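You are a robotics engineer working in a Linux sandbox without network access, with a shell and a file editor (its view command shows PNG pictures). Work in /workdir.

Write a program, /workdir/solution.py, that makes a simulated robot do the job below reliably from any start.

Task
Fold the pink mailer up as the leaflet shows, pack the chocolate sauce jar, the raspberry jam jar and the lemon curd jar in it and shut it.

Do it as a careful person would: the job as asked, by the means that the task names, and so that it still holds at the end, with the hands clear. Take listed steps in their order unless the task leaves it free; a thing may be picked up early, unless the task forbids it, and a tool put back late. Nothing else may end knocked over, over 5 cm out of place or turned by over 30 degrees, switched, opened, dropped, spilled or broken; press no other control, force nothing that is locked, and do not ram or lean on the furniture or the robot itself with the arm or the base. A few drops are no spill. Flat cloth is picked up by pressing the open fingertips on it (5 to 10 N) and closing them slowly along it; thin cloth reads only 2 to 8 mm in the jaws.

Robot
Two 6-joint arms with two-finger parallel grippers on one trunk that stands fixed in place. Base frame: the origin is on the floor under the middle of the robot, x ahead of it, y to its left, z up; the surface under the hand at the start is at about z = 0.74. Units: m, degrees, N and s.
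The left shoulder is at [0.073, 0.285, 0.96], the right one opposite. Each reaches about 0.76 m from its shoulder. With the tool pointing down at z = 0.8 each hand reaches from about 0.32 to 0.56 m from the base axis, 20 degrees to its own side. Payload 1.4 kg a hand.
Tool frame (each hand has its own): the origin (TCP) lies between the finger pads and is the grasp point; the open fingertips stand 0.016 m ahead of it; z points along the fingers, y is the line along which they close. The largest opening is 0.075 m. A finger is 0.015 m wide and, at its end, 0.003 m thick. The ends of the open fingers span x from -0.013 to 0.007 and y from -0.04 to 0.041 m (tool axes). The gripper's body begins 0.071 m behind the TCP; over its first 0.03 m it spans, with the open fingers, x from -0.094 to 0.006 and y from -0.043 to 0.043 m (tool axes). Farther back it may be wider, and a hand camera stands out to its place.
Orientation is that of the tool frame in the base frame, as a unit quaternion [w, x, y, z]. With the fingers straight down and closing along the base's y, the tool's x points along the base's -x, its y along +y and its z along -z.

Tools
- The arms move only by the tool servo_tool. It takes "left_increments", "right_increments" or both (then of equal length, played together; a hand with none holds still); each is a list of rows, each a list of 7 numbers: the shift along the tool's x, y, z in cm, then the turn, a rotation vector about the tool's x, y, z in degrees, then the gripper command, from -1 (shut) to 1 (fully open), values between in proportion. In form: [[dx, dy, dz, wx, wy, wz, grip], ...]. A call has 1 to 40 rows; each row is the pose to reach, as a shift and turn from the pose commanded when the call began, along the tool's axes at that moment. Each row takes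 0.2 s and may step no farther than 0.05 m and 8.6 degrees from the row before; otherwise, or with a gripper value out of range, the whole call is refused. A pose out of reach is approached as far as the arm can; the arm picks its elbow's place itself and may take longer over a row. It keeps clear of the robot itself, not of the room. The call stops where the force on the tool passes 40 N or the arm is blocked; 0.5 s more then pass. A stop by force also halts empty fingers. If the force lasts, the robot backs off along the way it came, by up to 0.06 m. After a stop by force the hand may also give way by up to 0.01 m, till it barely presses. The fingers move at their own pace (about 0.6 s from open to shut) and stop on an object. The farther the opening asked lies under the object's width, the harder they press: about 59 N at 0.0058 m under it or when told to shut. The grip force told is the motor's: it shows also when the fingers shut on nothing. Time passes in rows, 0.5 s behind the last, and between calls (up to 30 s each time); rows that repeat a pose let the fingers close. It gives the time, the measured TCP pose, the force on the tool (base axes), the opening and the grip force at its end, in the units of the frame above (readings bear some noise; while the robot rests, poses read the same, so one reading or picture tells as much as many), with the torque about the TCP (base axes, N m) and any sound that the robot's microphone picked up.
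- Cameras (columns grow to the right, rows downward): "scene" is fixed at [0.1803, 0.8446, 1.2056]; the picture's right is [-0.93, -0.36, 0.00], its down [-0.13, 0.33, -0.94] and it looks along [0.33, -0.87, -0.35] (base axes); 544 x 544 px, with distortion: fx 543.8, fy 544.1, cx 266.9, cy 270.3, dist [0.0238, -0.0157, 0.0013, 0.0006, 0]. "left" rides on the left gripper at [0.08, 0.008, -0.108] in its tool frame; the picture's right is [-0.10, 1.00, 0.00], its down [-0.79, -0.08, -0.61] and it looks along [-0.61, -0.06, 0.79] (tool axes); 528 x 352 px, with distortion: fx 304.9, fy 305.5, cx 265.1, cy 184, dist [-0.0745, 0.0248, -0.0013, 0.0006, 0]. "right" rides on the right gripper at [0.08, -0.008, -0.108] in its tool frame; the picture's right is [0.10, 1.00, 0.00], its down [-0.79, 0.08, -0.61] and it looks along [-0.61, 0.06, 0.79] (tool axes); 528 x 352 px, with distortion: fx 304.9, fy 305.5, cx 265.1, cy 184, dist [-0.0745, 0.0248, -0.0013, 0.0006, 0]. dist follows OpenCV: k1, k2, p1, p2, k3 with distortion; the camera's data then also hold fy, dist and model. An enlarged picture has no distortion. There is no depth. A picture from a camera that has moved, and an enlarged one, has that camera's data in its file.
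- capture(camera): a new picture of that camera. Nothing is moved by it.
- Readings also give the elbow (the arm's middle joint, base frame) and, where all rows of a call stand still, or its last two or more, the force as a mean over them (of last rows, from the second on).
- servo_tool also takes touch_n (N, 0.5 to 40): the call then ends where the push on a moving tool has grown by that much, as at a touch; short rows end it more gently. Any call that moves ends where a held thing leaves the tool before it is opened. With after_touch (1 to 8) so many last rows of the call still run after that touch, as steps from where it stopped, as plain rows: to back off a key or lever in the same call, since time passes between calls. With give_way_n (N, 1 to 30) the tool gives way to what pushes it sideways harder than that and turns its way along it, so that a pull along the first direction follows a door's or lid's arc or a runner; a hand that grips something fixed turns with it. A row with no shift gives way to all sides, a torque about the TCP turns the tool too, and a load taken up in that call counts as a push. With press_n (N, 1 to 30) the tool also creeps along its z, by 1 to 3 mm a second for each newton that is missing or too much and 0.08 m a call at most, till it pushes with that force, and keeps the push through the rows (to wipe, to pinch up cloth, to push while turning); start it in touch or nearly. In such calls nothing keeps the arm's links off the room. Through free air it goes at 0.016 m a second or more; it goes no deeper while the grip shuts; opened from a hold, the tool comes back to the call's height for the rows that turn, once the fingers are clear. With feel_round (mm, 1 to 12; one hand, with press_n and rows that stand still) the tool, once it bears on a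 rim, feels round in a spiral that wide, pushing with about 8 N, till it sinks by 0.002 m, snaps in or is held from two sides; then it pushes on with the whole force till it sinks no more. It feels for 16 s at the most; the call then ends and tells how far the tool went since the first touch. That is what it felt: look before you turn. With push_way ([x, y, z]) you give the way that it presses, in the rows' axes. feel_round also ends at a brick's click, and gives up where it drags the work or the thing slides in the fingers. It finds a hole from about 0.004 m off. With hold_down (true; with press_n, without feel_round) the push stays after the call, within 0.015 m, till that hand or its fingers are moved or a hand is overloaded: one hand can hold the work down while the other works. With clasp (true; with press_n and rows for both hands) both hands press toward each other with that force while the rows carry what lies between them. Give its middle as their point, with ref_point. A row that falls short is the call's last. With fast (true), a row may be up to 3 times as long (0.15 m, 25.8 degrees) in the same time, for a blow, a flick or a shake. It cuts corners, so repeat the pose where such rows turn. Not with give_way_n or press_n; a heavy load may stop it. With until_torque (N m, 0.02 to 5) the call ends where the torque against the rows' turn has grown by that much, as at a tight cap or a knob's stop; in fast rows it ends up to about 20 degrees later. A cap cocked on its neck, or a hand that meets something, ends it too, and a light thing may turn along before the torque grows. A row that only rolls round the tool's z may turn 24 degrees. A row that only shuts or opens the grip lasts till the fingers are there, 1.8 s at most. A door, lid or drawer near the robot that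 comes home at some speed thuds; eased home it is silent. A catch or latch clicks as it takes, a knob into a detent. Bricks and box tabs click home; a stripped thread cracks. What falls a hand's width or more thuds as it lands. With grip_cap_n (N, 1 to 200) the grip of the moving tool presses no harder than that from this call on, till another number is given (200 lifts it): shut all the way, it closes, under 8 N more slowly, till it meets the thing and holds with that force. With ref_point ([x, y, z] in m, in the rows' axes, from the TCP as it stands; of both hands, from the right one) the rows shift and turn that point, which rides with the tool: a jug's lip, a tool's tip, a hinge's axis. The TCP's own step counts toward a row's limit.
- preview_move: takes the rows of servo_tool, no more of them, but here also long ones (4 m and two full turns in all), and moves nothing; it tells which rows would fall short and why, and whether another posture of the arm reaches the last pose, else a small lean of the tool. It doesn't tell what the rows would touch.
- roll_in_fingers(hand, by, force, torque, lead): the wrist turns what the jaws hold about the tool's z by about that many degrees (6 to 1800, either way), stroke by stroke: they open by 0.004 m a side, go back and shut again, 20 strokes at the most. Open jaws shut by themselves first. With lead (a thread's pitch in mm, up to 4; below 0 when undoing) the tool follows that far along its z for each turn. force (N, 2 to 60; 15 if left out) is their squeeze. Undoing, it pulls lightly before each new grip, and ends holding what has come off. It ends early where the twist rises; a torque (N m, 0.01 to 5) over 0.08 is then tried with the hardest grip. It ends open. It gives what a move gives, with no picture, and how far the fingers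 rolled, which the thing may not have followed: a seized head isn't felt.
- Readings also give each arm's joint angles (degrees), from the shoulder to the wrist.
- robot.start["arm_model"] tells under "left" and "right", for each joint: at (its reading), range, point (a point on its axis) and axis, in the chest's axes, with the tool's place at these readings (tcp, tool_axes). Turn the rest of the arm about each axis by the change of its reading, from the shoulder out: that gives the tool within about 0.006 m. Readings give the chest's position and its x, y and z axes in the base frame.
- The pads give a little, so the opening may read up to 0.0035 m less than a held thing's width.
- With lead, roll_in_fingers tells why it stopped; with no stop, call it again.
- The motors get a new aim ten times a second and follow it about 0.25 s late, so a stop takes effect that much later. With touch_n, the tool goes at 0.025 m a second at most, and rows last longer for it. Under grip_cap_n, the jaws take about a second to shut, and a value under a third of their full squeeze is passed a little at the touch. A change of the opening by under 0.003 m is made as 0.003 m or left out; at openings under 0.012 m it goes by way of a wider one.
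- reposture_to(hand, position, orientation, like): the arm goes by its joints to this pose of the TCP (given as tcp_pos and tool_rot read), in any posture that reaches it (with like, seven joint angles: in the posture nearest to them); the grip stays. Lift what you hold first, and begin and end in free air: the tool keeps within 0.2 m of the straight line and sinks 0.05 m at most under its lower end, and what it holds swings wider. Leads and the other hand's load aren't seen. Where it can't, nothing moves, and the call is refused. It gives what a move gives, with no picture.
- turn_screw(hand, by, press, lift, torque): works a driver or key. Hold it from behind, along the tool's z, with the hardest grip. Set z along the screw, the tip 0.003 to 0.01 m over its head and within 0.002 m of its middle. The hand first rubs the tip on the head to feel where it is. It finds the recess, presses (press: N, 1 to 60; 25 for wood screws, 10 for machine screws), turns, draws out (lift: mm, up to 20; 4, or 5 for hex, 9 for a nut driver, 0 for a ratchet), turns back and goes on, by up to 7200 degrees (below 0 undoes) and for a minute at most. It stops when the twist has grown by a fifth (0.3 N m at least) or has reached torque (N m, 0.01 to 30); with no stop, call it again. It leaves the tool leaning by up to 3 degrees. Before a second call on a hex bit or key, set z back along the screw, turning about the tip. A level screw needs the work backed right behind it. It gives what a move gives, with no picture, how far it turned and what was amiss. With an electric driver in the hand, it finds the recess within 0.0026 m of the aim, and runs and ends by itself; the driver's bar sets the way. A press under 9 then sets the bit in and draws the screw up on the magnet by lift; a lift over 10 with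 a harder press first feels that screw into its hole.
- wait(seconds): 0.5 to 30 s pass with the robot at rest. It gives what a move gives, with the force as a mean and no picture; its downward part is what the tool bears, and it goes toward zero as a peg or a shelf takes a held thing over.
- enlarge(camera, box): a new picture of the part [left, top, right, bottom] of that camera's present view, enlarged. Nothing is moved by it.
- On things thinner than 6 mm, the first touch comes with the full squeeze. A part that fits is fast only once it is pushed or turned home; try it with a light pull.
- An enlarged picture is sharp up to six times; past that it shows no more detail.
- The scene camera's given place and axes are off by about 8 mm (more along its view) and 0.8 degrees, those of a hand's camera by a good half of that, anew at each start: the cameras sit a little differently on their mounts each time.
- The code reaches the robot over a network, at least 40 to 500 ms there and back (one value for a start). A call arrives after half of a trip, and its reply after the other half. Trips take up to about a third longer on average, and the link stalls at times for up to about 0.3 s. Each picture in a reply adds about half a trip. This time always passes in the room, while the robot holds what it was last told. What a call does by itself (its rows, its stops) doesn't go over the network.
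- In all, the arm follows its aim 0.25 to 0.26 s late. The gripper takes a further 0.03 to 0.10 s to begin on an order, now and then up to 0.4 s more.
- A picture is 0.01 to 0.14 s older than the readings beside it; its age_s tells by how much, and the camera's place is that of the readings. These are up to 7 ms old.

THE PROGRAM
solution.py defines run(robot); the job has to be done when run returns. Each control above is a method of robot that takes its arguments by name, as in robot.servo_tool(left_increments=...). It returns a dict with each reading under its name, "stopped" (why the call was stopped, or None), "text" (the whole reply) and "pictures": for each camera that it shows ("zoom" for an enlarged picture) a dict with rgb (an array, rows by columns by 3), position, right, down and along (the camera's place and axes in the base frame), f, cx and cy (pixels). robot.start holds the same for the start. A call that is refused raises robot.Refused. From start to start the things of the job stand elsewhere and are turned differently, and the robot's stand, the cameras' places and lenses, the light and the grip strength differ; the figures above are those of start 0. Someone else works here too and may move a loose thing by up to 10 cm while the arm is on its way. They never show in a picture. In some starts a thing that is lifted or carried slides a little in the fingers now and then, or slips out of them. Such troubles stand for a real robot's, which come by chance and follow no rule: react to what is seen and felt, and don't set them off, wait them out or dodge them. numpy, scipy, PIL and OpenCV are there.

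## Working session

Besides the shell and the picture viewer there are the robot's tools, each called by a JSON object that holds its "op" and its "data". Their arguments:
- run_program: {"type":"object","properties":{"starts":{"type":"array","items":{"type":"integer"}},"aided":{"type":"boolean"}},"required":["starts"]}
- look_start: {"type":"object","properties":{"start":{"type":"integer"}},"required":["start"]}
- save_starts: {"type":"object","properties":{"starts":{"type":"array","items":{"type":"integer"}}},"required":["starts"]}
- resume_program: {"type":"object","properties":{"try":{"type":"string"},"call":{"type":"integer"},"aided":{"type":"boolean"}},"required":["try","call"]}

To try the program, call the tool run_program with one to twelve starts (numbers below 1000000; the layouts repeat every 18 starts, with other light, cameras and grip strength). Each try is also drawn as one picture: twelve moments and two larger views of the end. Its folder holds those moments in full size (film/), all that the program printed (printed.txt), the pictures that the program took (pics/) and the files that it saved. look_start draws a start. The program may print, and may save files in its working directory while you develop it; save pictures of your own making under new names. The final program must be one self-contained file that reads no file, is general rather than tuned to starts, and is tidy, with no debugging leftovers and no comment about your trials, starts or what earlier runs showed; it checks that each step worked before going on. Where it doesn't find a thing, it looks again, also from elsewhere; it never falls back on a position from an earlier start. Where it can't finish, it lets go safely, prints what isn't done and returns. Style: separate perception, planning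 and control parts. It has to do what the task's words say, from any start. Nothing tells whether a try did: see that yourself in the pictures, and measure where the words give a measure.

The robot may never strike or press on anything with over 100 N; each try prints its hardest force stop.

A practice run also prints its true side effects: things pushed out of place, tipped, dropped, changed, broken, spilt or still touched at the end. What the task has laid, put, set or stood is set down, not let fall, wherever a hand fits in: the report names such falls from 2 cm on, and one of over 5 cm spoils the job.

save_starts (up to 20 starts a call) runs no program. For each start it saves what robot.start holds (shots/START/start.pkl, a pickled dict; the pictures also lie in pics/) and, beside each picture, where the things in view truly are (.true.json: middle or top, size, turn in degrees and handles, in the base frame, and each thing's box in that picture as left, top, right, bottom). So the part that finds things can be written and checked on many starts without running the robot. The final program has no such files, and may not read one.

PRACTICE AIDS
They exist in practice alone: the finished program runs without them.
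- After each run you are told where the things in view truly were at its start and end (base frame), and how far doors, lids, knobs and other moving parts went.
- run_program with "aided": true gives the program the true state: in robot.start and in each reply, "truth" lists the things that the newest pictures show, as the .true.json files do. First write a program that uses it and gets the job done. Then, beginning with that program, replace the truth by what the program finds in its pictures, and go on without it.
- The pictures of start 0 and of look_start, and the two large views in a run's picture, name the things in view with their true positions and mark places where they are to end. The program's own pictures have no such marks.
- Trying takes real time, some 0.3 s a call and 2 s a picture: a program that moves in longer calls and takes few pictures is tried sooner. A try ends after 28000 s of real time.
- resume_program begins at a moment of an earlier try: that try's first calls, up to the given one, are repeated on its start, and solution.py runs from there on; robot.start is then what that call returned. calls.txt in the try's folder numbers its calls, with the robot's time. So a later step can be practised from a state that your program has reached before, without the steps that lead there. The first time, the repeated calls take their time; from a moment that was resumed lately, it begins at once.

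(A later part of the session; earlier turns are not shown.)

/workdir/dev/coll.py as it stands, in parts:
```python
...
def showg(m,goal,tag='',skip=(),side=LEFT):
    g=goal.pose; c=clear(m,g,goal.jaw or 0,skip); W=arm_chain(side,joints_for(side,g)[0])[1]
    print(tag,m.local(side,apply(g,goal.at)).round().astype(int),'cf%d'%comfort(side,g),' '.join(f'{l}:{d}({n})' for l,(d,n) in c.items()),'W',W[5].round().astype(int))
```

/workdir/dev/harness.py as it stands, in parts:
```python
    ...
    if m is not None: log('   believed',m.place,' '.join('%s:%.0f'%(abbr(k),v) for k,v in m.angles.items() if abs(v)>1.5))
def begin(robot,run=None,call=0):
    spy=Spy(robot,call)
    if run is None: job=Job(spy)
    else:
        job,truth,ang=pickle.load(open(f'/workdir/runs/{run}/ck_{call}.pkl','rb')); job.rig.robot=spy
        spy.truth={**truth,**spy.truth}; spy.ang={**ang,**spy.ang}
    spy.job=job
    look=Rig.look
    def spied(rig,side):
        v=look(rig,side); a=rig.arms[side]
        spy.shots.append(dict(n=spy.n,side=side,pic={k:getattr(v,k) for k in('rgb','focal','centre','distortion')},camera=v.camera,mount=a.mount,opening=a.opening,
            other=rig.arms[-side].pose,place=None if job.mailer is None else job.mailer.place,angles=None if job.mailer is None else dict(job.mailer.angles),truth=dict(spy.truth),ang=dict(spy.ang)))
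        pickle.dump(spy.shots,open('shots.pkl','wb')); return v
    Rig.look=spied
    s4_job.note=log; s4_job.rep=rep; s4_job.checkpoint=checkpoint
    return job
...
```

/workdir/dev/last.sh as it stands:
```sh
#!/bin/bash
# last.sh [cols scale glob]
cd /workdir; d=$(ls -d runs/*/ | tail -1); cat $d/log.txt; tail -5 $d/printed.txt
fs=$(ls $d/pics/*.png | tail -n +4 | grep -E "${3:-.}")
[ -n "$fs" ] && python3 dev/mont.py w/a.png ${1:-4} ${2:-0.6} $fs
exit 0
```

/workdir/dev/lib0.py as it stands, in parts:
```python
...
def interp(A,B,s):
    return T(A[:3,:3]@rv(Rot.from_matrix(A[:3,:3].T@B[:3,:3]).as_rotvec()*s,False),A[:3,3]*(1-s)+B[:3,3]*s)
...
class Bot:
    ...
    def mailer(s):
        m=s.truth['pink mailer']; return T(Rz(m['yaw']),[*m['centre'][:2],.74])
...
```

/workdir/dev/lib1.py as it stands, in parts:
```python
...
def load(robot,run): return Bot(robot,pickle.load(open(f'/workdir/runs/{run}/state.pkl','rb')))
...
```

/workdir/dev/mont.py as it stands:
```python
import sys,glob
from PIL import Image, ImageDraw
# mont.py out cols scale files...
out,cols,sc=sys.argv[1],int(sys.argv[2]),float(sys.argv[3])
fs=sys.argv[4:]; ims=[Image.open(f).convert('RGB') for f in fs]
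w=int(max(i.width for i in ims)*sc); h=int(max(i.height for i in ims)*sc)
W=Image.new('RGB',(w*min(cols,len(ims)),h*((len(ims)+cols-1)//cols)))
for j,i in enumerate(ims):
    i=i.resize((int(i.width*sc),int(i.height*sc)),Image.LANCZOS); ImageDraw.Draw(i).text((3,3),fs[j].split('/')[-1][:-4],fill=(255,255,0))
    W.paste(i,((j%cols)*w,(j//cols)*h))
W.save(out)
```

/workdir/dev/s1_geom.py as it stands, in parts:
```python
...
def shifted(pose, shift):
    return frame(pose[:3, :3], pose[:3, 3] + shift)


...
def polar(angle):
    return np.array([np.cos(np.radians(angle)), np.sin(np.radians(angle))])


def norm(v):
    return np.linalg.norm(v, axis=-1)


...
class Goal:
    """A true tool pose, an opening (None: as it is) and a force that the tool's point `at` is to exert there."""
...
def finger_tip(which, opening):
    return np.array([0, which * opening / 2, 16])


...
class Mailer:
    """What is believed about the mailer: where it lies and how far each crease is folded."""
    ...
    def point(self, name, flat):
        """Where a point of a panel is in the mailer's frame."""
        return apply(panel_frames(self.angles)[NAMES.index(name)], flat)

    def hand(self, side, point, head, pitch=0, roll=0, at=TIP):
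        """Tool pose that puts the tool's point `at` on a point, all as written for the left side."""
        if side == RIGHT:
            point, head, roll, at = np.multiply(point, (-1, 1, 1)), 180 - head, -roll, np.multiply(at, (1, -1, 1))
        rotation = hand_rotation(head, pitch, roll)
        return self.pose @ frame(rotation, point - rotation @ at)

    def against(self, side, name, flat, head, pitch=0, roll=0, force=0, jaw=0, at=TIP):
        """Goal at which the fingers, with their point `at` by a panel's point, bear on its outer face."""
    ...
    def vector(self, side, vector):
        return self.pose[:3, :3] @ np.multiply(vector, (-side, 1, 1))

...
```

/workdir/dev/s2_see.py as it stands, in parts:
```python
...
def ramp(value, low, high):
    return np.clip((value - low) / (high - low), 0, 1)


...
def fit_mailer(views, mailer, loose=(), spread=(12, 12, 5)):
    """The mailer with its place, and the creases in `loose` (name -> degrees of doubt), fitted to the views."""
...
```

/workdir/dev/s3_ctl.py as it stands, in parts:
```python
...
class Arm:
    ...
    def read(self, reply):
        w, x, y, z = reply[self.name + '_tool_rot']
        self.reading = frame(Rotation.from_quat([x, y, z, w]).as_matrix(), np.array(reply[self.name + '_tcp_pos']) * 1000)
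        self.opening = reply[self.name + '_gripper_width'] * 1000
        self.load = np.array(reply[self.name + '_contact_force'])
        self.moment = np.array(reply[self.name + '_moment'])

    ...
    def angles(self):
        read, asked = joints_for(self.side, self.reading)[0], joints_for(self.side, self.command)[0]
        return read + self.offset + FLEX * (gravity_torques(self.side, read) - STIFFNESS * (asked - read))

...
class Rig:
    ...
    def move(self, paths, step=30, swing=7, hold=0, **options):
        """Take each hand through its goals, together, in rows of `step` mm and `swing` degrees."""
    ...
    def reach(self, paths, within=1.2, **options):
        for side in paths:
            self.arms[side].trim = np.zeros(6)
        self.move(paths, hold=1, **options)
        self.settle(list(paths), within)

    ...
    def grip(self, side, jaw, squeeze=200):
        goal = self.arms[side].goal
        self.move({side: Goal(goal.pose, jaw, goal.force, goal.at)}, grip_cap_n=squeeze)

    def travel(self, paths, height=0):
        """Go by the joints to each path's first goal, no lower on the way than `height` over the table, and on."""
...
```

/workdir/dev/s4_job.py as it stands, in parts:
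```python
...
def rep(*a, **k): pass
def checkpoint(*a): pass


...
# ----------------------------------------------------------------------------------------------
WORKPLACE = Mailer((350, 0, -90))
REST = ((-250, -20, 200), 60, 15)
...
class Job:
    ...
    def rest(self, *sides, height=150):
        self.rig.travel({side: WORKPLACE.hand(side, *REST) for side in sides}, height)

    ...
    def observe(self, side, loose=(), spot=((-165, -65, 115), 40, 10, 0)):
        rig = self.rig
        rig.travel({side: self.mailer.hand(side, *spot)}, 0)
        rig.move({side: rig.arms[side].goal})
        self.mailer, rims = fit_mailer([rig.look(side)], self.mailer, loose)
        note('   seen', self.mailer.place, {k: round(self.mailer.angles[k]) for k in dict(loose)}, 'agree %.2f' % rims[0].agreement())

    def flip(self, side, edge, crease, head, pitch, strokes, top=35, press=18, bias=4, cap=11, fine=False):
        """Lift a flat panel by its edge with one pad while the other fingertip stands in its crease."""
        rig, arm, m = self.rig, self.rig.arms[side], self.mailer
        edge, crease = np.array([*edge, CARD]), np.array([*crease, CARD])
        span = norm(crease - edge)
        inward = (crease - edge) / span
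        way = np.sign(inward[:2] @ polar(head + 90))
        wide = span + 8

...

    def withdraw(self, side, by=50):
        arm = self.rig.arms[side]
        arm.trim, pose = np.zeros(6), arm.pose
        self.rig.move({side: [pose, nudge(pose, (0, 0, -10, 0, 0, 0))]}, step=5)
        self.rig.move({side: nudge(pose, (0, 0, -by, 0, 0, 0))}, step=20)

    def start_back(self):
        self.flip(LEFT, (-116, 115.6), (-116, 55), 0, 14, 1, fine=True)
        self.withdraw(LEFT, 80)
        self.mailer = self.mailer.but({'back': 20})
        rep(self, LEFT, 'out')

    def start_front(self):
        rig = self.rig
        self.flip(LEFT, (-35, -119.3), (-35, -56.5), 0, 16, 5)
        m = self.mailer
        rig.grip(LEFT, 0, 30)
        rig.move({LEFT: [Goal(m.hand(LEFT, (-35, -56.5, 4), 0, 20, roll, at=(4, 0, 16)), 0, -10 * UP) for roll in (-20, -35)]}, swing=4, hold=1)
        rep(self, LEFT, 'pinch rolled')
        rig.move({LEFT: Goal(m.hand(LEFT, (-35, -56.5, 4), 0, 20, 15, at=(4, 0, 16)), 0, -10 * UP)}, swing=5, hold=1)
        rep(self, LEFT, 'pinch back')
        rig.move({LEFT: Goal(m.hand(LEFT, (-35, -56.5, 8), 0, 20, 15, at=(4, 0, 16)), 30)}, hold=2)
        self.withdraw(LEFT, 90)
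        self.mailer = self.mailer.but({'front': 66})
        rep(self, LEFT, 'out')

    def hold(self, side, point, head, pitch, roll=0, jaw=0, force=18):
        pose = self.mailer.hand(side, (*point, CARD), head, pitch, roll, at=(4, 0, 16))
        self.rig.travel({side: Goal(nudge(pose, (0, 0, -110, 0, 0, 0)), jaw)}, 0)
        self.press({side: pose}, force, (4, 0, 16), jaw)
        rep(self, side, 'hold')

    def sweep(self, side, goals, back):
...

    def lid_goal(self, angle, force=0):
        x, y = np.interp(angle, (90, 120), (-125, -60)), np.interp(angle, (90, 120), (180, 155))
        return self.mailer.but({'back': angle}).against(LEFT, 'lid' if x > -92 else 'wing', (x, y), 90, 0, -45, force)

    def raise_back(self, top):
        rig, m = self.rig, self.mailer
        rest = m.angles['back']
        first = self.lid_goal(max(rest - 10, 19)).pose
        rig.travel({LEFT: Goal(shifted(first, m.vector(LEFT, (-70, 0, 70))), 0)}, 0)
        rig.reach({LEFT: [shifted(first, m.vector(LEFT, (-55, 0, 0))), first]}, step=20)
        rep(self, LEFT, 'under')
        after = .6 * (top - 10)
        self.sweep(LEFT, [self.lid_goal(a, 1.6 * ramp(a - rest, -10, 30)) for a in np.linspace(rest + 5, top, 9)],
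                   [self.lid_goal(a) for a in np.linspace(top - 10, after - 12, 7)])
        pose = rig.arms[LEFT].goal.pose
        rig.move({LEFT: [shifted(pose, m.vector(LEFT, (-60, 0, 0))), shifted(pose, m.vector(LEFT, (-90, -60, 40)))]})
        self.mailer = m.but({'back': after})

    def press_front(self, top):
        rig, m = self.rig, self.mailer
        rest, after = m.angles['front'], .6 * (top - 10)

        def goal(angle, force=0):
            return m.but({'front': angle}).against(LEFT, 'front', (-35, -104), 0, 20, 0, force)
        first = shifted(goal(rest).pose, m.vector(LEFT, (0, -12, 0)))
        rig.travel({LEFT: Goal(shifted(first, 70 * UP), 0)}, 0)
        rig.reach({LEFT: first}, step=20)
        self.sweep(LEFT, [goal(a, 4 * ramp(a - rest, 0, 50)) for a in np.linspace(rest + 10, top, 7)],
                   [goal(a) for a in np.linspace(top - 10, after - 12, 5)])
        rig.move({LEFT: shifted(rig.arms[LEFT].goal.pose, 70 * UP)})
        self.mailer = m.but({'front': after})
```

```bash
cd /workdir; dev/last.sh 3 0.7
```

```text
#84 down l [-113  120    1] miss [1 0 0] w69/0 F [ 0 -2 17] (389 13 -88) 
#86 close l [-113   53    4] miss [ 1 -1  0] w63/8 F [ 0  4 18] (387 14 -89) 
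#87 rolled l [-113   53    3] miss [ 1 -1  1] w63/7 F [ 0  6 18] (387 14 -89) back:4
#88 rolled l [-113   53    3] miss [ 1 -1  2] w62/11 F [-1  5 17] (387 14 -89) lbe:5 back:9
#89 rolled l [-114   53    3] miss [ 2 -2  1] w62/10 F [ 1  5 16] (387 14 -89) lbe:11 back:14
#90 rolled l [-112   55    5] miss [ 0 -3 -1] w61/8 F [ 0  3 14] (387 14 -89) lbe:14 back:21
#91 rolled l [-113   58    6] miss [1 3 4] w41/0 F [0 1 9] (386 14 -90) back:4
#92 rolled l [-119   61    4] miss [ 7 16 18] w0/14 F [2 1 2] (387 16 -90) back:4
#94 out l [-138   23   71] miss [ 0 -2  0] w0/14 F [ 0  1 -2] (387 16 -90 tilt3) back:4
   seen [396.1  16.1 -90.8] {'back': 0} agree 0.91
== CK 97 back started t=146.3 (387 16 -90 tilt3) back:4
   believed [396.1  16.1 -90.8] 
#101 down l [ -33 -121    3] miss [ 1 -2 -2] w70/0 F [-1  4 21] (387 16 -90) back:4
#103 close l [-34 -66   4] miss [2 7 0] w53/6 F [ 0 -3 22] (387 16 -90) back:4
#104 rolled l [-32 -77   6] miss [ 1 -2 16] w1/0 F [1 0 2] (384 16 -90) back:4
#106 pinch rolled l [-33 -78   7] miss [ 2 22 -2] w0/0 F [ 1 -3 10] (384 17 -90) back:4
#107 pinch back l [-33 -76   5] miss [ 2 19  1] w1/1 F [-1 -5 20] (384 17 -90) back:4
#110 out l [-63 -85  91] miss [-1  1  0] w29/0 F [ 0  0 -2] (384 16 -90 tilt4) back:5
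   seen [393.   16.6 -90.9] {'back': 1, 'front': 70} agree 0.90
== CK 113 front started t=173.1 (384 16 -90 tilt4) back:5
   believed [393.   16.6 -90.9] front:70
```

```bash
cd /workdir; python3 - <<'E'
s=open('dev/s4_job.py').read()
a=s.index('    def flip('); b=s.index('    def withdraw(')
s=s[:a]+'''    def flip(self, side, edge, crease, head, pitch, rolls, upright=False, press=18, bias=4, cap=11):
        """Lift a flat panel by its edge with one pad while the other fingertip stands in its crease."""
        rig, arm, m = self.rig, self.rig.arms[side], self.mailer
        edge, crease = np.array([*edge, CARD]), np.array([*crease, CARD])
        span = norm(crease - edge)
        inward = (crease - edge) / span
        way = np.sign(inward[:2] @ polar(head + 90))
        wide = span + 8

        def stance(roll, opening, jaw, down=0, push=0, share=1., rise=0):
            at = finger_tip(way, opening) + (4 * np.sign(pitch), 0, 0)
            pose = m.hand(side, crease + 4 * inward + rise * UP, head, pitch, -way * roll, at)
            return Goal(pose, jaw, m.vector(side, push * inward - down * UP), at * (1, -side * share, 1))
        rig.travel({side: stance(-2.5, wide, wide, rise=70)}, 0)
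        rig.reach({side: stance(-2.5, wide, wide, rise=8)}, step=20)
        rig.move({side: stance(-2.5, wide, wide, rise=-2)}, step=5)
        for k, top in enumerate(rolls):
            jaw = 0 if upright and k > 1 else span - 12
            rig.move({side: stance(-2.5, wide, wide, press, 0, .6)}, step=12, swing=5, hold=1)
            rep(self, side, 'down', finger_tip(-way, arm.opening))
            rig.move({side: stance(-2.5, span + 4, jaw, press, bias, .6)}, grip_cap_n=cap)
            rig.grip(side, jaw, cap)
            rep(self, side, 'close', finger_tip(way, arm.opening))
            if arm.opening < 30:
                return
            rig.move({side: [stance(roll, span + 3, jaw, np.interp(roll, (15, 38), (press, 12)), np.interp(roll, (15, 38), (bias, -1)))
                             for roll in np.linspace(2, top, 5)]}, swing=6)
            rep(self, side, 'rolled', finger_tip(way, arm.opening))
            if arm.opening < 30:
                return
            rig.move({side: [stance(.4 * top, span + 2, jaw, 12), stance(.4 * top, wide - 2, wide - 2, 12)]}, swing=6, hold=1)
            rep(self, side, 'back', finger_tip(way, arm.opening))

'''+s[b:]
a=s.index('    def start_back('); b=s.index('    def hold(')
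s=s[:a]+'''    def start_back(self):
        self.flip(LEFT, (-114, 115.7), (-114, 55), 0, 14, (20, 32, 38))
        self.withdraw(LEFT, 80)
        self.mailer = self.mailer.but({'back': 22})
        rep(self, LEFT, 'out')

    def start_front(self):
        rig, m = self.rig, self.mailer
        self.flip(LEFT, (-35, -119.3), (-35, -56.5), 0, 16, (20, 35, 38, 38, 38), True)

        def pinch(m, roll, down, jaw=0):
            return Goal(m.hand(LEFT, (-35, -56.5, 5), 0, 16, roll, at=(4, 0, 16)), jaw, -down * UP)
        rig.move({LEFT: pinch(m, 0, 10)}, grip_cap_n=40, hold=2)
        rep(self, LEFT, 'pinched')
        rig.move({LEFT: [pinch(m, -20, 10), pinch(m, -38, 10)]}, swing=5, hold=1)
        rep(self, LEFT, 'pinch rolled')
        rig.move({LEFT: [pinch(m, 0, 8), pinch(m, 18, 0)]}, swing=6)
        self.mailer = m = Mailer(WORKPLACE.place, {**m.angles, 'front': 68})
        rig.reach({LEFT: pinch(m, 18, 0)}, step=8, within=3)
        rep(self, LEFT, 'pinch back')
        rig.grip(LEFT, 24)
        self.withdraw(LEFT, 90)
        rep(self, LEFT, 'out')

'''+s[b:]
s=s.replace("WORKPLACE = Mailer((350, 0, -90))","WORKPLACE = Mailer((345, 0, -90))")
open('dev/s4_job.py','w').write(s)
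E
cat > solution.py <<'E'
import sys; sys.path.insert(0,'/workdir/dev')
from harness import *
def run(robot):
    job=begin(robot,'024_start9',78)
    job.start_front(); job.observe(LEFT,{'front':10}); checkpoint(job,'front started')
    job.start_back(); job.rest(LEFT); checkpoint(job,'back started')
E
```

```text
(no output)
```

{"op": "resume_program", "data": {"try": "024_start9", "call": 78, "aided": true}}

```text
start 9: the program ran to its end; ended at 218 s after 61 calls; force stops 0; side effects: none; picture: runs/026_start9/film.png
truly, at the start (base frame, m): pink mailer middle [0.32, 0.003, 0.741], turned -96.0 degrees; chocolate sauce jar middle [0.465, -0.246, 0.759], turned 82.0 degrees; pink mailer inside top [0.324, 0.003, 0.743], turned -96.0 degrees; raspberry jam jar middle [0.472, 0.331, 0.759], turned -133.0 degrees; lemon curd jar middle [0.571, -0.195, 0.759], turned -107.0 degrees; pink mailer left outer wall middle [0.333, 0.137, 0.741], turned to -0.0 degrees (shut 90.0, open 0.0); pink mailer left wall top middle [0.337, 0.172, 0.741], turned to 0.0 degrees (shut 90.0, open 0.0); pink mailer left front ear middle [0.246, 0.136, 0.741], turned to -0.0 degrees (shut 90.0, open 0.0); pink mailer left inner wall middle [0.341, 0.206, 0.741], turned to 0.0 degrees (shut 90.0, open 0.0); pink mailer left back ear middle [0.419, 0.119, 0.741], turned to 0.0 degrees (shut 90.0, open 0.0); pink mailer front wall middle [0.232, 0.012, 0.741], turned to 0.0 degrees (shut 90.0, open 0.0); pink mailer back wall middle [0.407, -0.006, 0.741], turned to -0.0 degrees (shut 90.0, open 0.0); pink mailer left lid wing middle [0.505, 0.1, 0.741], turned to 0.0 degrees (shut 90.0, open 0.0); pink mailer right inner wall middle [0.299, -0.2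, 0.741], turned to 0.0 degrees (shut 90.0, open 0.0); pink mailer lid middle [0.493, -0.015, 0.741], turned to -0.0 degrees (shut 90.0, open 0.0); pink mailer right wall top middle [0.302, -0.166, 0.741], turned to 0.0 degrees (shut 90.0, open 0.0)
truly, at the end (base frame, m): pink mailer middle [0.347, 0.002, 0.755], turned -90.0 degrees; chocolate sauce jar middle [0.465, -0.246, 0.759], turned 82.0 degrees; pink mailer inside top [0.351, 0.002, 0.755], turned -90.0 degrees; raspberry jam jar middle [0.472, 0.331, 0.759], turned -133.0 degrees; lemon curd jar middle [0.571, -0.195, 0.759], turned -107.0 degrees; pink mailer left front ear middle [0.287, 0.127, 0.798], turned to 0.0 degrees (shut 90.0, open 0.0); pink mailer left inner wall middle [0.348, 0.206, 0.755], turned to -0.0 degrees (shut 90.0, open 0.0); pink mailer right inner wall middle [0.346, -0.202, 0.755], turned to -0.1 degrees (shut 90.0, open 0.0); pink mailer right front ear middle [0.286, -0.123, 0.798], turned to 0.0 degrees (shut 90.0, open 0.0); pink mailer left wall top middle [0.348, 0.172, 0.755], turned to 0.2 degrees (shut 90.0, open 0.0); pink mailer right wall top middle [0.346, -0.168, 0.755], turned to 0.0 degrees (shut 90.0, open 0.0); pink mailer left outer wall middle [0.347, 0.137, 0.755], turned to 0.0 degrees (shut 90.0, open 0.0); pink mailer right outer wall middle [0.346, -0.133, 0.755], turned to 0.1 degrees (shut 90.0, open 0.0); pink mailer left back ear middle [0.432, 0.127, 0.742], turned to 1.1 degrees (shut 90.0, open 0.0); pink mailer right back ear middle [0.432, -0.123, 0.742], turned to 0.1 degrees (shut 90.0, open 0.0); pink mailer front wall middle [0.286, 0.002, 0.799], turned to 65.9 degrees (shut 90.0, open 0.0)
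truly, parts that move: pink mailer left outer wall turns from 90 (shut) to 0 (open) degrees: -0 at the start, -0 to 0.4 on the way, 0 at the end; pink mailer left wall top turns from 90 (shut) to 0 (open) degrees: 0 at the start, 0 to 0.2 on the way, 0.2 at the end; pink mailer left front ear turns from 90 (shut) to 0 (open) degrees: -0 at the start, -0 to -0 on the way, 0 at the end; pink mailer left inner wall turns from 90 (shut) to 0 (open) degrees: 0 at the start, 0 to 0 on the way, -0 at the end; pink mailer left back ear turns from 90 (shut) to 0 (open) degrees: 0 at the start, 0 to 1.9 on the way, 1.1 at the end; pink mailer front wall turns from 90 (shut) to 0 (open) degrees: 0 at the start, 0 to 127.7 on the way, 65.9 at the end; pink mailer back wall turns from 90 (shut) to 0 (open) degrees: -0 at the start, -0.2 to 39.6 on the way, 13.3 at the end; pink mailer left lid wing turns from 90 (shut) to 0 (open) degrees: 0 at the start, -0.1 to 0.1 on the way, 0.1 at the end
```

```bash
cd /workdir; dev/last.sh 3 0.7
```

```text
#83 down l [ -32 -120    2] miss [ 1 -3 -1] w71/0 F [ 0  2 20] (389 13 -88) 
#85 close l [-33 -53   4] miss [1 1 0] w67/11 F [ 0 -5 20] (389 13 -88) 
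#86 rolled l [-33 -58   5] miss [2 5 0] w63/9 F [ 1 -5 18] (389 13 -88) front:23
#87 back l [-31 -57   4] miss [0 5 0] w69/0 F [ 0 -1 15] (389 13 -88) front:7
#88 down l [ -32 -126    2] miss [ 1  3 -1] w72/0 F [ 0 -1 22] (389 13 -88) front:7
#90 close l [-33 -58   3] miss [2 4 1] w62/14 F [ 0 -4 21] (388 13 -88) front:7
#91 rolled l [-33 -61   6] miss [2 6 0] w58/10 F [-1 -2 14] (389 13 -88) front:44
#92 back l [-32 -61   4] miss [1 8 0] w68/0 F [ 0  0 13] (389 13 -88) front:18
#93 down l [ -33 -129    3] miss [ 2  6 -2] w71/0 F [ 0 -2 21] (389 13 -88) front:15
#95 close l [-33 -61   4] miss [1 4 0] w58/13 F [-2 -5 19] (388 13 -88) front:15
#96 rolled l [-34 -61   6] miss [3 6 0] w57/7 F [-1 -1 12] (388 13 -88) front:56
#97 back l [-33 -59   4] miss [2 7 0] w69/0 F [ 0 -1 15] (388 13 -88) front:25
#98 down l [ -34 -128    2] miss [ 2  5 -1] w71/0 F [ 0 -2 20] (388 13 -88) front:25
#100 close l [-33 -61   4] miss [2 3 0] w56/7 F [-1 -4 18] (386 13 -88) front:25
#101 rolled l [-34 -62   7] miss [3 5 1] w53/8 F [ 0  0 12] (386 13 -88) front:67
#102 back l [-32 -60   5] miss [1 8 0] w68/0 F [ 0  0 14] (387 13 -88) front:32
#103 down l [ -33 -129    2] miss [ 2  5 -1] w71/0 F [ 0 -2 22] (387 13 -88) front:32
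#105 close l [-33 -62   4] miss [2 0 0] w48/8 F [ 1 -4 19] (385 13 -88) front:37
#106 rolled l [-33 -62   6] miss [ 1 -9 14] w16/1 F [ 2  4 10] (383 13 -88) front:110
#107 pinched l [-33 -67   6] miss [ 2 10  0] w2/34 F [ 0  0 13] (381 13 -89) front:92
#108 pinch rolled l [-35 -65   7] miss [ 3  9 -1] w2/35 F [-2 -4 11] (382 13 -89) front:128
#111 pinch back l [-30 -55   6] miss [-1 -2  0] w2/34 F [0 1 0] (349 0 -88) front:71
#114 out l [-54 -81  87] miss [-2 -3  1] w24/0 F [-1 -2  0] (348 1 -88) front:66
   seen [352.7   1.4 -89.2] {'front': 67} agree 0.96
== CK 117 front started t=180.5 (348 1 -88) front:66
   believed [352.7   1.4 -89.2] front:67
#122 down l [-111  120    1] miss [ 1 -1  0] w69/0 F [-1 -3 19] (348 1 -88) front:66
#124 close l [-110   56    3] miss [ 0 -3  1] w61/8 F [ 1  3 18] (348 1 -89) front:66
#125 rolled l [-111   57    4] miss [1 1 2] w50/0 F [ 0  3 18] (348 1 -89) front:66
#126 back l [-110   56    3] miss [ 0 -5  1] w67/0 F [ 0 -1 13] (348 1 -89) front:66
#127 down l [-109  122    2] miss [-1 -3 -1] w67/0 F [-1  1 19] (348 1 -89) front:66
#129 close l [-110   56    2] miss [ 0 -2  2] w60/11 F [-1  4 19] (348 1 -89) front:66
#130 rolled l [-111   61    6] miss [ 0 -5  1] w51/0 F [ 1  2 11] (346 1 -89) front:66 back:4
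#131 back l [-110   60    4] miss [ 0 -9  0] w66/0 F [ 0 -1 12] (346 1 -89) front:66 back:4
#132 down l [-110  128    3] miss [ 0 -8 -2] w69/0 F [ 0 -2 19] (347 1 -89 tilt5) front:66 back:4
#134 close l [-110   61    3] miss [ 0 -6  0] w56/9 F [ 0  3 18] (347 1 -90 tilt5) front:66 back:5
#135 rolled l [-108   60    6] miss [-2 -6  0] w56/7 F [0 2 9] (346 2 -90) lbe:2 front:66 back:40
#136 back l [-110   61    4] miss [  0 -10   0] w66/0 F [-1  0 11] (345 2 -90) front:66 back:13
#138 out l [-128   72   88] miss [-1 -3  1] w67/0 F [ 1  2 -1] (347 2 -90 tilt14) front:66 back:13
== CK 139 back started t=217.7 (347 2 -90 tilt14) front:66 back:13
   believed [352.7   1.4 -89.2] front:67 back:22
```

```bash
cd /workdir; python3 - <<'E'
s=open('dev/s4_job.py').read()
s=s.replace("press=18, bias=4, cap=11","press=20, bias=5, cap=15")
s=s.replace("rig.move({side: stance(-2.5, wide, wide, press, 0, .6)}, step=12","rig.move({side: stance(-2.5, wide, wide, press, 0, .35)}, step=12")
s=s.replace("(-114, 115.7), (-114, 55), 0, 14, (20, 32, 38))","(-114, 115.7), (-114, 57), 0, 14, (22, 35, 42))")
s=s.replace("self.mailer.but({'back': 22})","self.mailer.but({'back': 16})")
open('dev/s4_job.py','w').write(s)
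E
cat > solution.py <<'E'
import sys; sys.path.insert(0,'/workdir/dev')
from harness import *
def run(robot):
    job=begin(robot,'026_start9',117)
    job.start_back(); job.rest(LEFT); checkpoint(job,'back started')
    job.hold(RIGHT,(-50,-18),0,30); job.raise_back(98); job.withdraw(RIGHT,110); job.rest(RIGHT,height=0); job.observe(LEFT,{'front':3,'back':8,'lid':3}); checkpoint(job,'back raised')
    job.hold(RIGHT,(-200,0),0,30,0,70,20); job.press_front(150); job.observe(LEFT,{'front':6,'back':3}); checkpoint(job,'front pressed')
    job.raise_back(150); job.withdraw(RIGHT,110); job.observe(LEFT,{'front':3,'back':8,'lid':3}); checkpoint(job,'back pressed')
E
```

```text
(no output)
```

{"op": "resume_program", "data": {"try": "026_start9", "call": 117, "aided": true}}

```text
start 9: the program ran to its end; ended at 340 s after 91 calls; force stops 0; side effects: none; picture: runs/027_start9/film.png
truly, at the start (base frame, m): pink mailer middle [0.32, 0.003, 0.741], turned -96.0 degrees; chocolate sauce jar middle [0.465, -0.246, 0.759], turned 82.0 degrees; pink mailer inside top [0.324, 0.003, 0.743], turned -96.0 degrees; raspberry jam jar middle [0.472, 0.331, 0.759], turned -133.0 degrees; lemon curd jar middle [0.571, -0.195, 0.759], turned -107.0 degrees; pink mailer left outer wall middle [0.333, 0.137, 0.741], turned to -0.0 degrees (shut 90.0, open 0.0); pink mailer left wall top middle [0.337, 0.172, 0.741], turned to 0.0 degrees (shut 90.0, open 0.0); pink mailer left front ear middle [0.246, 0.136, 0.741], turned to -0.0 degrees (shut 90.0, open 0.0); pink mailer left inner wall middle [0.341, 0.206, 0.741], turned to 0.0 degrees (shut 90.0, open 0.0); pink mailer left back ear middle [0.419, 0.119, 0.741], turned to 0.0 degrees (shut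 90.0, open 0.0); pink mailer front wall middle [0.232, 0.012, 0.741], turned to 0.0 degrees (shut 90.0, open 0.0); pink mailer back wall middle [0.407, -0.006, 0.741], turned to -0.0 degrees (shut 90.0, open 0.0); pink mailer left lid wing middle [0.505, 0.1, 0.741], turned to 0.0 degrees (shut 90.0, open 0.0); pink mailer right inner wall middle [0.299, -0.2, 0.741], turned to 0.0 degrees (shut 90.0, open 0.0); pink mailer lid middle [0.493, -0.015, 0.741], turned to -0.0 degrees (shut 90.0, open 0.0); pink mailer right wall top middle [0.302, -0.166, 0.741], turned to 0.0 degrees (shut 90.0, open 0.0)
truly, at the end (base frame, m): pink mailer middle [0.359, 0.004, 0.755], turned -92.0 degrees; chocolate sauce jar middle [0.465, -0.246, 0.759], turned 82.0 degrees; pink mailer inside top [0.364, 0.004, 0.756], turned -92.0 degrees; raspberry jam jar middle [0.472, 0.331, 0.759], turned -133.0 degrees; lemon curd jar middle [0.571, -0.195, 0.759], turned -107.0 degrees; pink mailer left front ear middle [0.308, 0.131, 0.798], turned to -1.1 degrees (shut 90.0, open 0.0); pink mailer right inner wall middle [0.352, -0.2, 0.755], turned to 0.2 degrees (shut 90.0, open 0.0); pink mailer right wall top middle [0.353, -0.165, 0.755], turned to -0.6 degrees (shut 90.0, open 0.0); pink mailer left wall top middle [0.366, 0.174, 0.755], turned to 0.5 degrees (shut 90.0, open 0.0); pink mailer left outer wall middle [0.364, 0.139, 0.755], turned to 0.0 degrees (shut 90.0, open 0.0); pink mailer left inner wall middle [0.367, 0.208, 0.755], turned to -0.0 degrees (shut 90.0, open 0.0); pink mailer right outer wall middle [0.354, -0.13, 0.755], turned to -0.0 degrees (shut 90.0, open 0.0); pink mailer right front ear middle [0.299, -0.118, 0.798], turned to -1.1 degrees (shut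 90.0, open 0.0); pink mailer front wall middle [0.304, 0.007, 0.799], turned to 75.7 degrees (shut 90.0, open 0.0); pink mailer right back ear middle [0.44, -0.124, 0.742], turned to 0.1 degrees (shut 90.0, open 0.0); pink mailer left back ear middle [0.449, 0.126, 0.742], turned to 0.1 degrees (shut 90.0, open 0.0)
truly, parts that move: pink mailer left outer wall turns from 90 (shut) to 0 (open) degrees: -0 at the start, -0.1 to 0.4 on the way, 0 at the end; pink mailer left wall top turns from 90 (shut) to 0 (open) degrees: 0 at the start, 0 to 0.6 on the way, 0.5 at the end; pink mailer left front ear turns from 90 (shut) to 0 (open) degrees: -0 at the start, -3.7 to -0 on the way, -1.1 at the end; pink mailer left inner wall turns from 90 (shut) to 0 (open) degrees: 0 at the start, 0 to 0 on the way, -0 at the end; pink mailer left back ear turns from 90 (shut) to 0 (open) degrees: 0 at the start, -1.8 to 1.9 on the way, 0.1 at the end; pink mailer front wall turns from 90 (shut) to 0 (open) degrees: 0 at the start, 0 to 138.3 on the way, 75.7 at the end; pink mailer back wall turns from 90 (shut) to 0 (open) degrees: -0 at the start, -0.2 to 51.8 on the way, 13.8 at the end; pink mailer left lid wing turns from 90 (shut) to 0 (open) degrees: 0 at the start, -0.8 to 46.7 on the way, 16.5 at the end
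```

```bash
cd /workdir; dev/last.sh 3 0.7
```

```text
#123 down l [-112  120    1] miss [ 2 -1  0] w66/0 F [ 0 -3 21] (348 1 -88) front:66
#125 close l [-112   60    2] miss [ 2 -3  1] w56/9 F [ 0  3 18] (347 2 -90) front:66
#126 rolled l [-113   62    4] miss [ 3 -6  2] w55/12 F [ 1  6 17] (345 3 -90) lbe:-2 front:66 back:23
#127 back l [-112   61    3] miss [ 2 -8  1] w65/0 F [ 1  0 13] (345 3 -90 tilt2) lbe:2 front:66 back:2
#128 down l [-111  125    1] miss [ 1 -6  0] w65/0 F [-2 -3 22] (345 3 -90 tilt2) front:66 back:2
#130 close l [-113   62    1] miss [ 3 -5  3] w56/12 F [ 0  2 22] (347 3 -90 tilt2) front:66 back:2
#131 rolled l [-111   62    5] miss [ 1 -7  1] w55/10 F [ 1  3 12] (347 3 -90) front:66 back:36
#132 back l [-111   61    4] miss [ 1 -8  0] w64/0 F [ 0  1 13] (347 3 -90 tilt2) front:66 back:11
#133 down l [-109  129    3] miss [-1 -9 -2] w67/0 F [-1 -4 22] (348 3 -90 tilt11) front:66 back:11
#135 close l [-110   60    2] miss [-1 -3  1] w56/11 F [ 1  5 21] (347 3 -90) front:66 back:10
#136 rolled l [-109   61    6] miss [-1 -6  0] w55/10 F [ 0  1 11] (347 3 -90) front:66 back:52
#137 back l [-109   60    4] miss [-1 -6  0] w62/0 F [ 1  1 12] (348 3 -90) front:66 back:26
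#139 out l [-126   68   86] miss [-3 -2  1] w65/0 F [ 0  1 -1] (351 3 -90 tilt18) front:66 back:19
== CK 140 back started t=220.5 (351 3 -90 tilt18) front:66 back:19
   believed [352.7   1.4 -89.2] front:67 back:16
#144 hold r [-44 -14   7] miss [-3 -4 -2] w0/43 F [ 0  0 21] (348 3 -90) front:66 back:17
#148 under l [-126  186    5] miss [1 0 0] w0/0 F [ 0  1 -1] (348 3 -90) front:66 back:18
#149 sweep l [-127  186   11] miss [ 2  0 -2] w0/0 F [ 0  4 -1] (348 3 -90) front:66 back:19 lW:2
#150 sweep l [-126  179   29] miss [1 2 4] w0/0 F [-1 -2  0] (348 3 -90) front:66 back:25 lW:6
#151 sweep l [-128  169   53] miss [3 3 3] w0/0 F [-1  3 -2] (349 3 -90) front:66 back:32 lW:10 lid:2
#152 sweep l [-129  153   74] miss [4 3 5] w0/0 F [-2  5 -3] (349 3 -90) front:66 back:40 lW:16 lid:3
#153 sweep l [-124  136   96] miss [-1  2  1] w0/0 F [-1  3 -2] (349 3 -90) front:66 back:41 lW:40 lid:3
#154 sweep l [-125  120  111] miss [ 0 -4  0] w0/0 F [-3  5 -2] (349 3 -90) front:66 back:47 lW:47 lid:4
#155 sweep l [-119   91  128] miss [-6  1 -8] w0/0 F [ 0  1 -1] (349 3 -90) front:66 back:14 lW:22 lid:4
#156 sweep l [-124   62  128] miss [-1  5 -3] w0/0 F [0 3 0] (349 3 -90) front:66 back:14 lW:22 lid:4
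#157 sweep l [-108   44  116] miss [1 3 2] w0/0 F [0 1 0] (349 3 -90) front:66 back:14 lW:22 lid:4
#158 sweep l [-107   44  116] miss [0 3 2] w0/0 F [ 0  0 -1] (349 3 -90) front:66 back:14 lW:22 lid:4
#159 sprung l [-123  173   58] miss [-2 -1 -1] w0/0 F [ 1 -3  0] (349 3 -90) front:66 back:14 lW:22
   seen [357.2   1.9 -90.3] {'front': 67, 'back': 46, 'lid': 0} agree 0.33
== CK 166 back raised t=271.2 (351 3 -90 tilt14) front:66 back:14 lW:22
   believed [357.2   1.9 -90.3] front:67 back:46
#170 hold r [-195    0    5] miss [-1  0  0] w70/0 F [ 0  2 22] (349 4 -90) front:66 back:14 lW:22
#174 sweep l [-35 -80  45] miss [0 2 1] w0/0 F [-3 -3  2] (349 4 -90) front:81 back:15 lW:22
#175 sweep l [-34 -62  49] miss [-1 -2  0] w0/0 F [ 0 -3 -1] (349 4 -90) front:97 back:15 lW:22
#176 sweep l [-35 -54  47] miss [0 2 2] w0/0 F [ 0 -3 -1] (353 4 -91) front:103 back:15 lW:22
#177 sweep l [-37 -43  43] miss [2 2 4] w0/0 F [-2 -4  0] (357 4 -92) front:111 back:15 lW:22
#178 sweep l [-37 -37  41] miss [2 5 2] w0/0 F [-1 -5  1] (358 5 -92) front:117 back:15 lW:22
#179 sweep l [-37 -30  37] miss [2 6 0] w0/0 F [ 0 -6  2] (358 5 -92) front:128 back:15 lW:22
#180 sweep l [-37 -26  33] miss [ 2  8 -4] w0/0 F [-1 -6  6] (358 5 -92) front:136 back:15 lW:22
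#181 sweep l [-37 -25  32] miss [ 2  8 -3] w0/0 F [-1 -8  7] (358 5 -92) lfe:-4 front:138 back:15 lW:22 rfe:-4
#182 sprung l [-35 -82  41] miss [ 0 -1  2] w0/0 F [1 1 0] (358 5 -92) front:76 back:15 lW:22
   seen [361.9   4.9 -93.1] {'front': 77, 'back': 46} agree 0.68
== CK 186 front pressed t=301.8 (358 5 -92) front:76 back:15 lW:22
   believed [361.9   4.9 -93.1] front:77 back:46
#191 under l [-126  174   45] miss [1 4 0] w0/0 F [ 2 -1  1] (358 5 -92) front:76 back:10 lW:12
#192 sweep l [-125  144   61] miss [ 0 11 20] w0/0 F [ 0  1 -1] (358 5 -92) front:76 back:14 lW:16
#193 sweep l [-124  128  105] miss [-1  2 -2] w0/0 F [-1 -1  0] (358 5 -92) front:76 back:14 lW:16
#194 sweep l [-125   95  119] miss [ 0  4 -1] w0/0 F [-1  4  0] (358 5 -92) front:76 back:14 lW:16
#195 sweep l [-126   65  124] miss [1 3 1] w0/0 F [-1  1  0] (358 5 -92) front:76 back:14 lW:16
#196 sweep l [-102   42  113] miss [0 1 3] w0/0 F [ 0  0 -1] (358 5 -92) front:76 back:14 lW:16
#197 sweep l [-76  23 100] miss [1 0 0] w0/0 F [0 4 0] (358 5 -92) front:76 back:14 lW:16
#198 sweep l [-59   5  84] miss [-1  1  2] w0/0 F [ 0  1 -1] (358 5 -92) front:76 back:14 lW:16
#199 sweep l [-60  -9  72] miss [ 0 -3  0] w0/0 F [-1  3 -1] (358 5 -92) front:76 back:14 lW:16
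#200 sweep l [-60 -21  58] miss [ 0 -4 -2] w0/0 F [0 0 1] (358 5 -92) front:76 back:14 lW:16
#201 sweep l [-62 -25  54] miss [ 2 -1  1] w0/0 F [0 0 0] (358 5 -92) front:76 back:14 lW:16
#202 sprung l [-125  111  114] miss [ 0 -2  0] w0/0 F [ 1  0 -1] (358 5 -92) front:76 back:14 lW:16
   seen [369.6   2.4 -91.6] {'front': 81, 'back': 87, 'lid': 0} agree 0.28
== CK 208 back pressed t=339.3 (359 4 -92 tilt14) front:76 back:14 lW:16
   believed [369.6   2.4 -91.6] front:81 back:87
```

```bash
cd /workdir; python3 - <<'E'
s=open('dev/s4_job.py').read()
s=s.replace('''            rig.move({side: [stance(roll, span + 3, jaw, np.interp(roll, (15, 38), (press, 12)), np.interp(roll, (15, 38), (bias, -1)))
                             for roll in np.linspace(2, top, 5)]}, swing=6)
''','''            rig.move({side: [stance(roll, span + 3, jaw, np.interp(roll, (15, 38, 65), (press, 12, 10)),
                                    np.interp(roll, (15, 38, 65), (bias, -1, -2.5))) for roll in np.linspace(2, top, 6)]}, swing=6)
''')
s=s.replace("[stance(.4 * top, span + 2, jaw, 12), stance(.4 * top, wide - 2, wide - 2, 12)]}, swing=6, hold=1)","[stance(.35 * top, span + 2, jaw, 12), stance(.35 * top, wide - 2, wide - 2, 12)]}, swing=5, hold=1)")
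s=s.replace("0, 14, (22, 35, 42))","0, 14, (25, 42, 64))").replace("self.mailer.but({'back': 16})","self.mailer.but({'back': 35})")
s=s.replace('''        rig.move({LEFT: [pinch(m, -20, 10), pinch(m, -38, 10)]}, swing=5, hold=1)
        rep(self, LEFT, 'pinch rolled')
        rig.move({LEFT: [pinch(m, 0, 8), pinch(m, 18, 0)]}, swing=6)
''','''        rig.move({LEFT: [pinch(m, -15, 10), pinch(m, -30, 10)]}, swing=5, hold=1)
        rep(self, LEFT, 'pinch rolled')
        rig.move({LEFT: [pinch(m, 0, 8), pinch(m, 22, 0)]}, swing=6)
''').replace("rig.reach({LEFT: pinch(m, 18, 0)}","rig.reach({LEFT: pinch(m, 22, 0)}").replace("'front': 68}","'front': 62}")
a=s.index('    def lid_goal(')
s=s[:a]+'''    def lid_goal(self, angle, force=0):
        x, y = np.interp(angle, (100, 130), (-103, -70)), np.interp(angle, (95, 130), (200, 150))
        m = self.mailer.but({'back': angle, 'lid': 4 * force})
        roll = np.interp(angle, (95, 120), (-20, -40))
        if angle >= 85:
            return m.against(LEFT, 'lid' if x > -92 else 'wing', (x, y), 90, 0, roll, force)
        edge = m.point('left wing', (-108, 215.5, -CARD / 2))
        return Goal(m.hand(LEFT, edge, 90, 0, roll, at=(5, 0, 0)), 0, m.vector(LEFT, (0, -force, 0)), (5, 0, 0))

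    def raise_back(self, top):
        rig, m = self.rig, self.mailer
        rest = m.angles['back']
        first = shifted(self.lid_goal(rest).pose, m.vector(LEFT, (0, 12, 0)))
        rig.travel({LEFT: Goal(shifted(first, m.vector(LEFT, (-40, -10, 60))), 0)}, 0)
        rig.reach({LEFT: [shifted(first, m.vector(LEFT, (-20, 0, 25))), first]}, step=20)
        rep(self, LEFT, 'under')
        after = .58 * (top - 10)
        self.sweep(LEFT, [self.lid_goal(a, 1.6 * ramp(a - rest, -10, 40)) for a in np.linspace(rest + 5, top, 10)],
                   [self.lid_goal(a) for a in np.linspace(top - 10, after - 12, 7)])
        pose = rig.arms[LEFT].goal.pose
        rig.move({LEFT: [shifted(pose, m.vector(LEFT, (-30, 0, 30))), shifted(pose, m.vector(LEFT, (-90, -40, 40)))]})
        self.mailer = m.but({'back': after})

    def press_front(self, top):
        rig, m = self.rig, self.mailer
        foot, roll = np.array([-35, -14, CARD]), 34

        def stance(roll, jaw, down=0, push=0, rise=0):
            at = finger_tip(1, jaw) + (4, 0, 0)
            return Goal(m.hand(LEFT, foot + rise * UP, 0, 16, -roll, at), jaw, m.vector(LEFT, (0, push, -down)), at)

        def jaw_for(angle):
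            normal = polar(180 - angle + 90)
            return (normal @ (foot[1] + 56.5, CARD / 2) - CARD / 2) / (normal @ (polar(roll) * (1, -1)))
        rig.travel({LEFT: stance(0, OPENING, rise=90)}, 0)
        rig.reach({LEFT: stance(0, OPENING, rise=8)}, step=20)
        rig.move({LEFT: [stance(0, OPENING, rise=-2), stance(0, OPENING, 16), stance(roll / 2, 72, 16), stance(roll, 66, 16)]}, step=12, swing=5, grip_cap_n=25)
        rep(self, LEFT, 'rolled', finger_tip(1, rig.arms[LEFT].opening))
        for a in np.linspace(110, top, 5):
            rig.move({LEFT: stance(roll, jaw_for(a), 20)}, hold=1)
            rep(self, LEFT, 'shut %d %.1f' % (a, jaw_for(a)), finger_tip(1, rig.arms[LEFT].opening))
        rig.move({LEFT: [stance(roll, jaw, 14) for jaw in (35, 45, 55, 65)] + [stance(0, OPENING, 8), stance(0, OPENING)]}, swing=6)
        rig.move({LEFT: stance(0, OPENING, rise=90)}, step=20)
        self.mailer = m.but({'front': .58 * (top - 10)})
'''
s=s.replace('''        self.mailer, rims = fit_mailer(''','''        cheat(self)
        self.mailer, rims = fit_mailer(''').replace("def checkpoint(*a): pass","def checkpoint(*a): pass\ndef cheat(*a): pass")
open('dev/s4_job.py','w').write(s)
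s=open('dev/harness.py').read()
s=s.replace("def begin(robot,run=None,call=0):","def cheat(job):\n    job.mailer=job.mailer.but({k:v for k,v in job.rig.robot.ang.items() if k in NAMES})\ndef begin(robot,run=None,call=0,cheating=False):\n    if cheating: s4_job.cheat=cheat")
open('dev/harness.py','w').write(s)
E
cat > solution.py <<'E'
import sys; sys.path.insert(0,'/workdir/dev')
from harness import *
def run(robot):
    job=begin(robot,'024_start9',78,True)
    job.start_back(); job.observe(LEFT,{'back':5}); checkpoint(job,'back started')
    job.start_front(); job.observe(LEFT,{'front':10}); checkpoint(job,'front started')
    job.press_front(155); job.observe(LEFT,{'front':6,'back':3}); checkpoint(job,'front pressed')
    job.hold(RIGHT,(-200,0),0,30,0,70,20); 
    job.raise_back(150); job.withdraw(RIGHT,110); job.observe(LEFT,{'front':3,'back':8,'lid':3}); checkpoint(job,'back pressed')
E
python3 - <<'E'
import sys,pickle; sys.path.insert(0,'/workdir/dev')
from harness import *; from coll import *
job=pickle.load(open('runs/024_start9/ck_78.pkl','rb'))[0]; job.mailer=M=Mailer((345,0,-90),{'front':84})
for a in(30,35,50,70,84,86,100,115,130,150): showg(M.but({'back':a,'lid':4}),job.lid_goal(a,1),a,['left wing','lid'])
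E
```

```text
30 [-108  191   85] cf-2 tip:21(tuck) finger:18(tuck) body:46(tuck) cam:98(tuck) W [578 167 980]
35 [-108  184   97] cf0 tip:22(tuck) finger:18(tuck) body:42(tuck) cam:94(tuck) W [575 166 993]
50 [-108  155  127] cf5 tip:24(tuck) finger:18(tuck) body:32(tuck) cam:86(tuck) W [ 549  165 1023]
70 [-108  106  153] cf18 tip:25(tuck) finger:18(tuck) body:25(tuck) cam:83(tuck) W [ 500  165 1049]
84 [-108   68  160] cf28 tip:26(tuck) finger:17(tuck) body:23(tuck) cam:83(tuck) W [ 462  165 1056]
86 [-103   67  145] cf30 tip:27(tuck) finger:18(tuck) body:23(tuck) cam:83(tuck) W [ 456  165 1056]
100 [-103   34  136] cf38 tip:32(tuck) finger:23(tuck) body:32(tuck) cam:84(tuck) W [ 423  177 1043]
115 [-86  10 107] cf53 tip:49(tuck) finger:31(tuck) body:35(left wing) cam:60(tuck) W [399 194 995]
130 [-70  -1  76] cf50 tip:28(back) finger:31(back) body:31(left wing) cam:47(tuck) W [388 187 956]
150 [-70 -23  51] cf49 tip:26(back) finger:26(back) body:39(left wing) cam:63(left wing) W [366 187 931]
```

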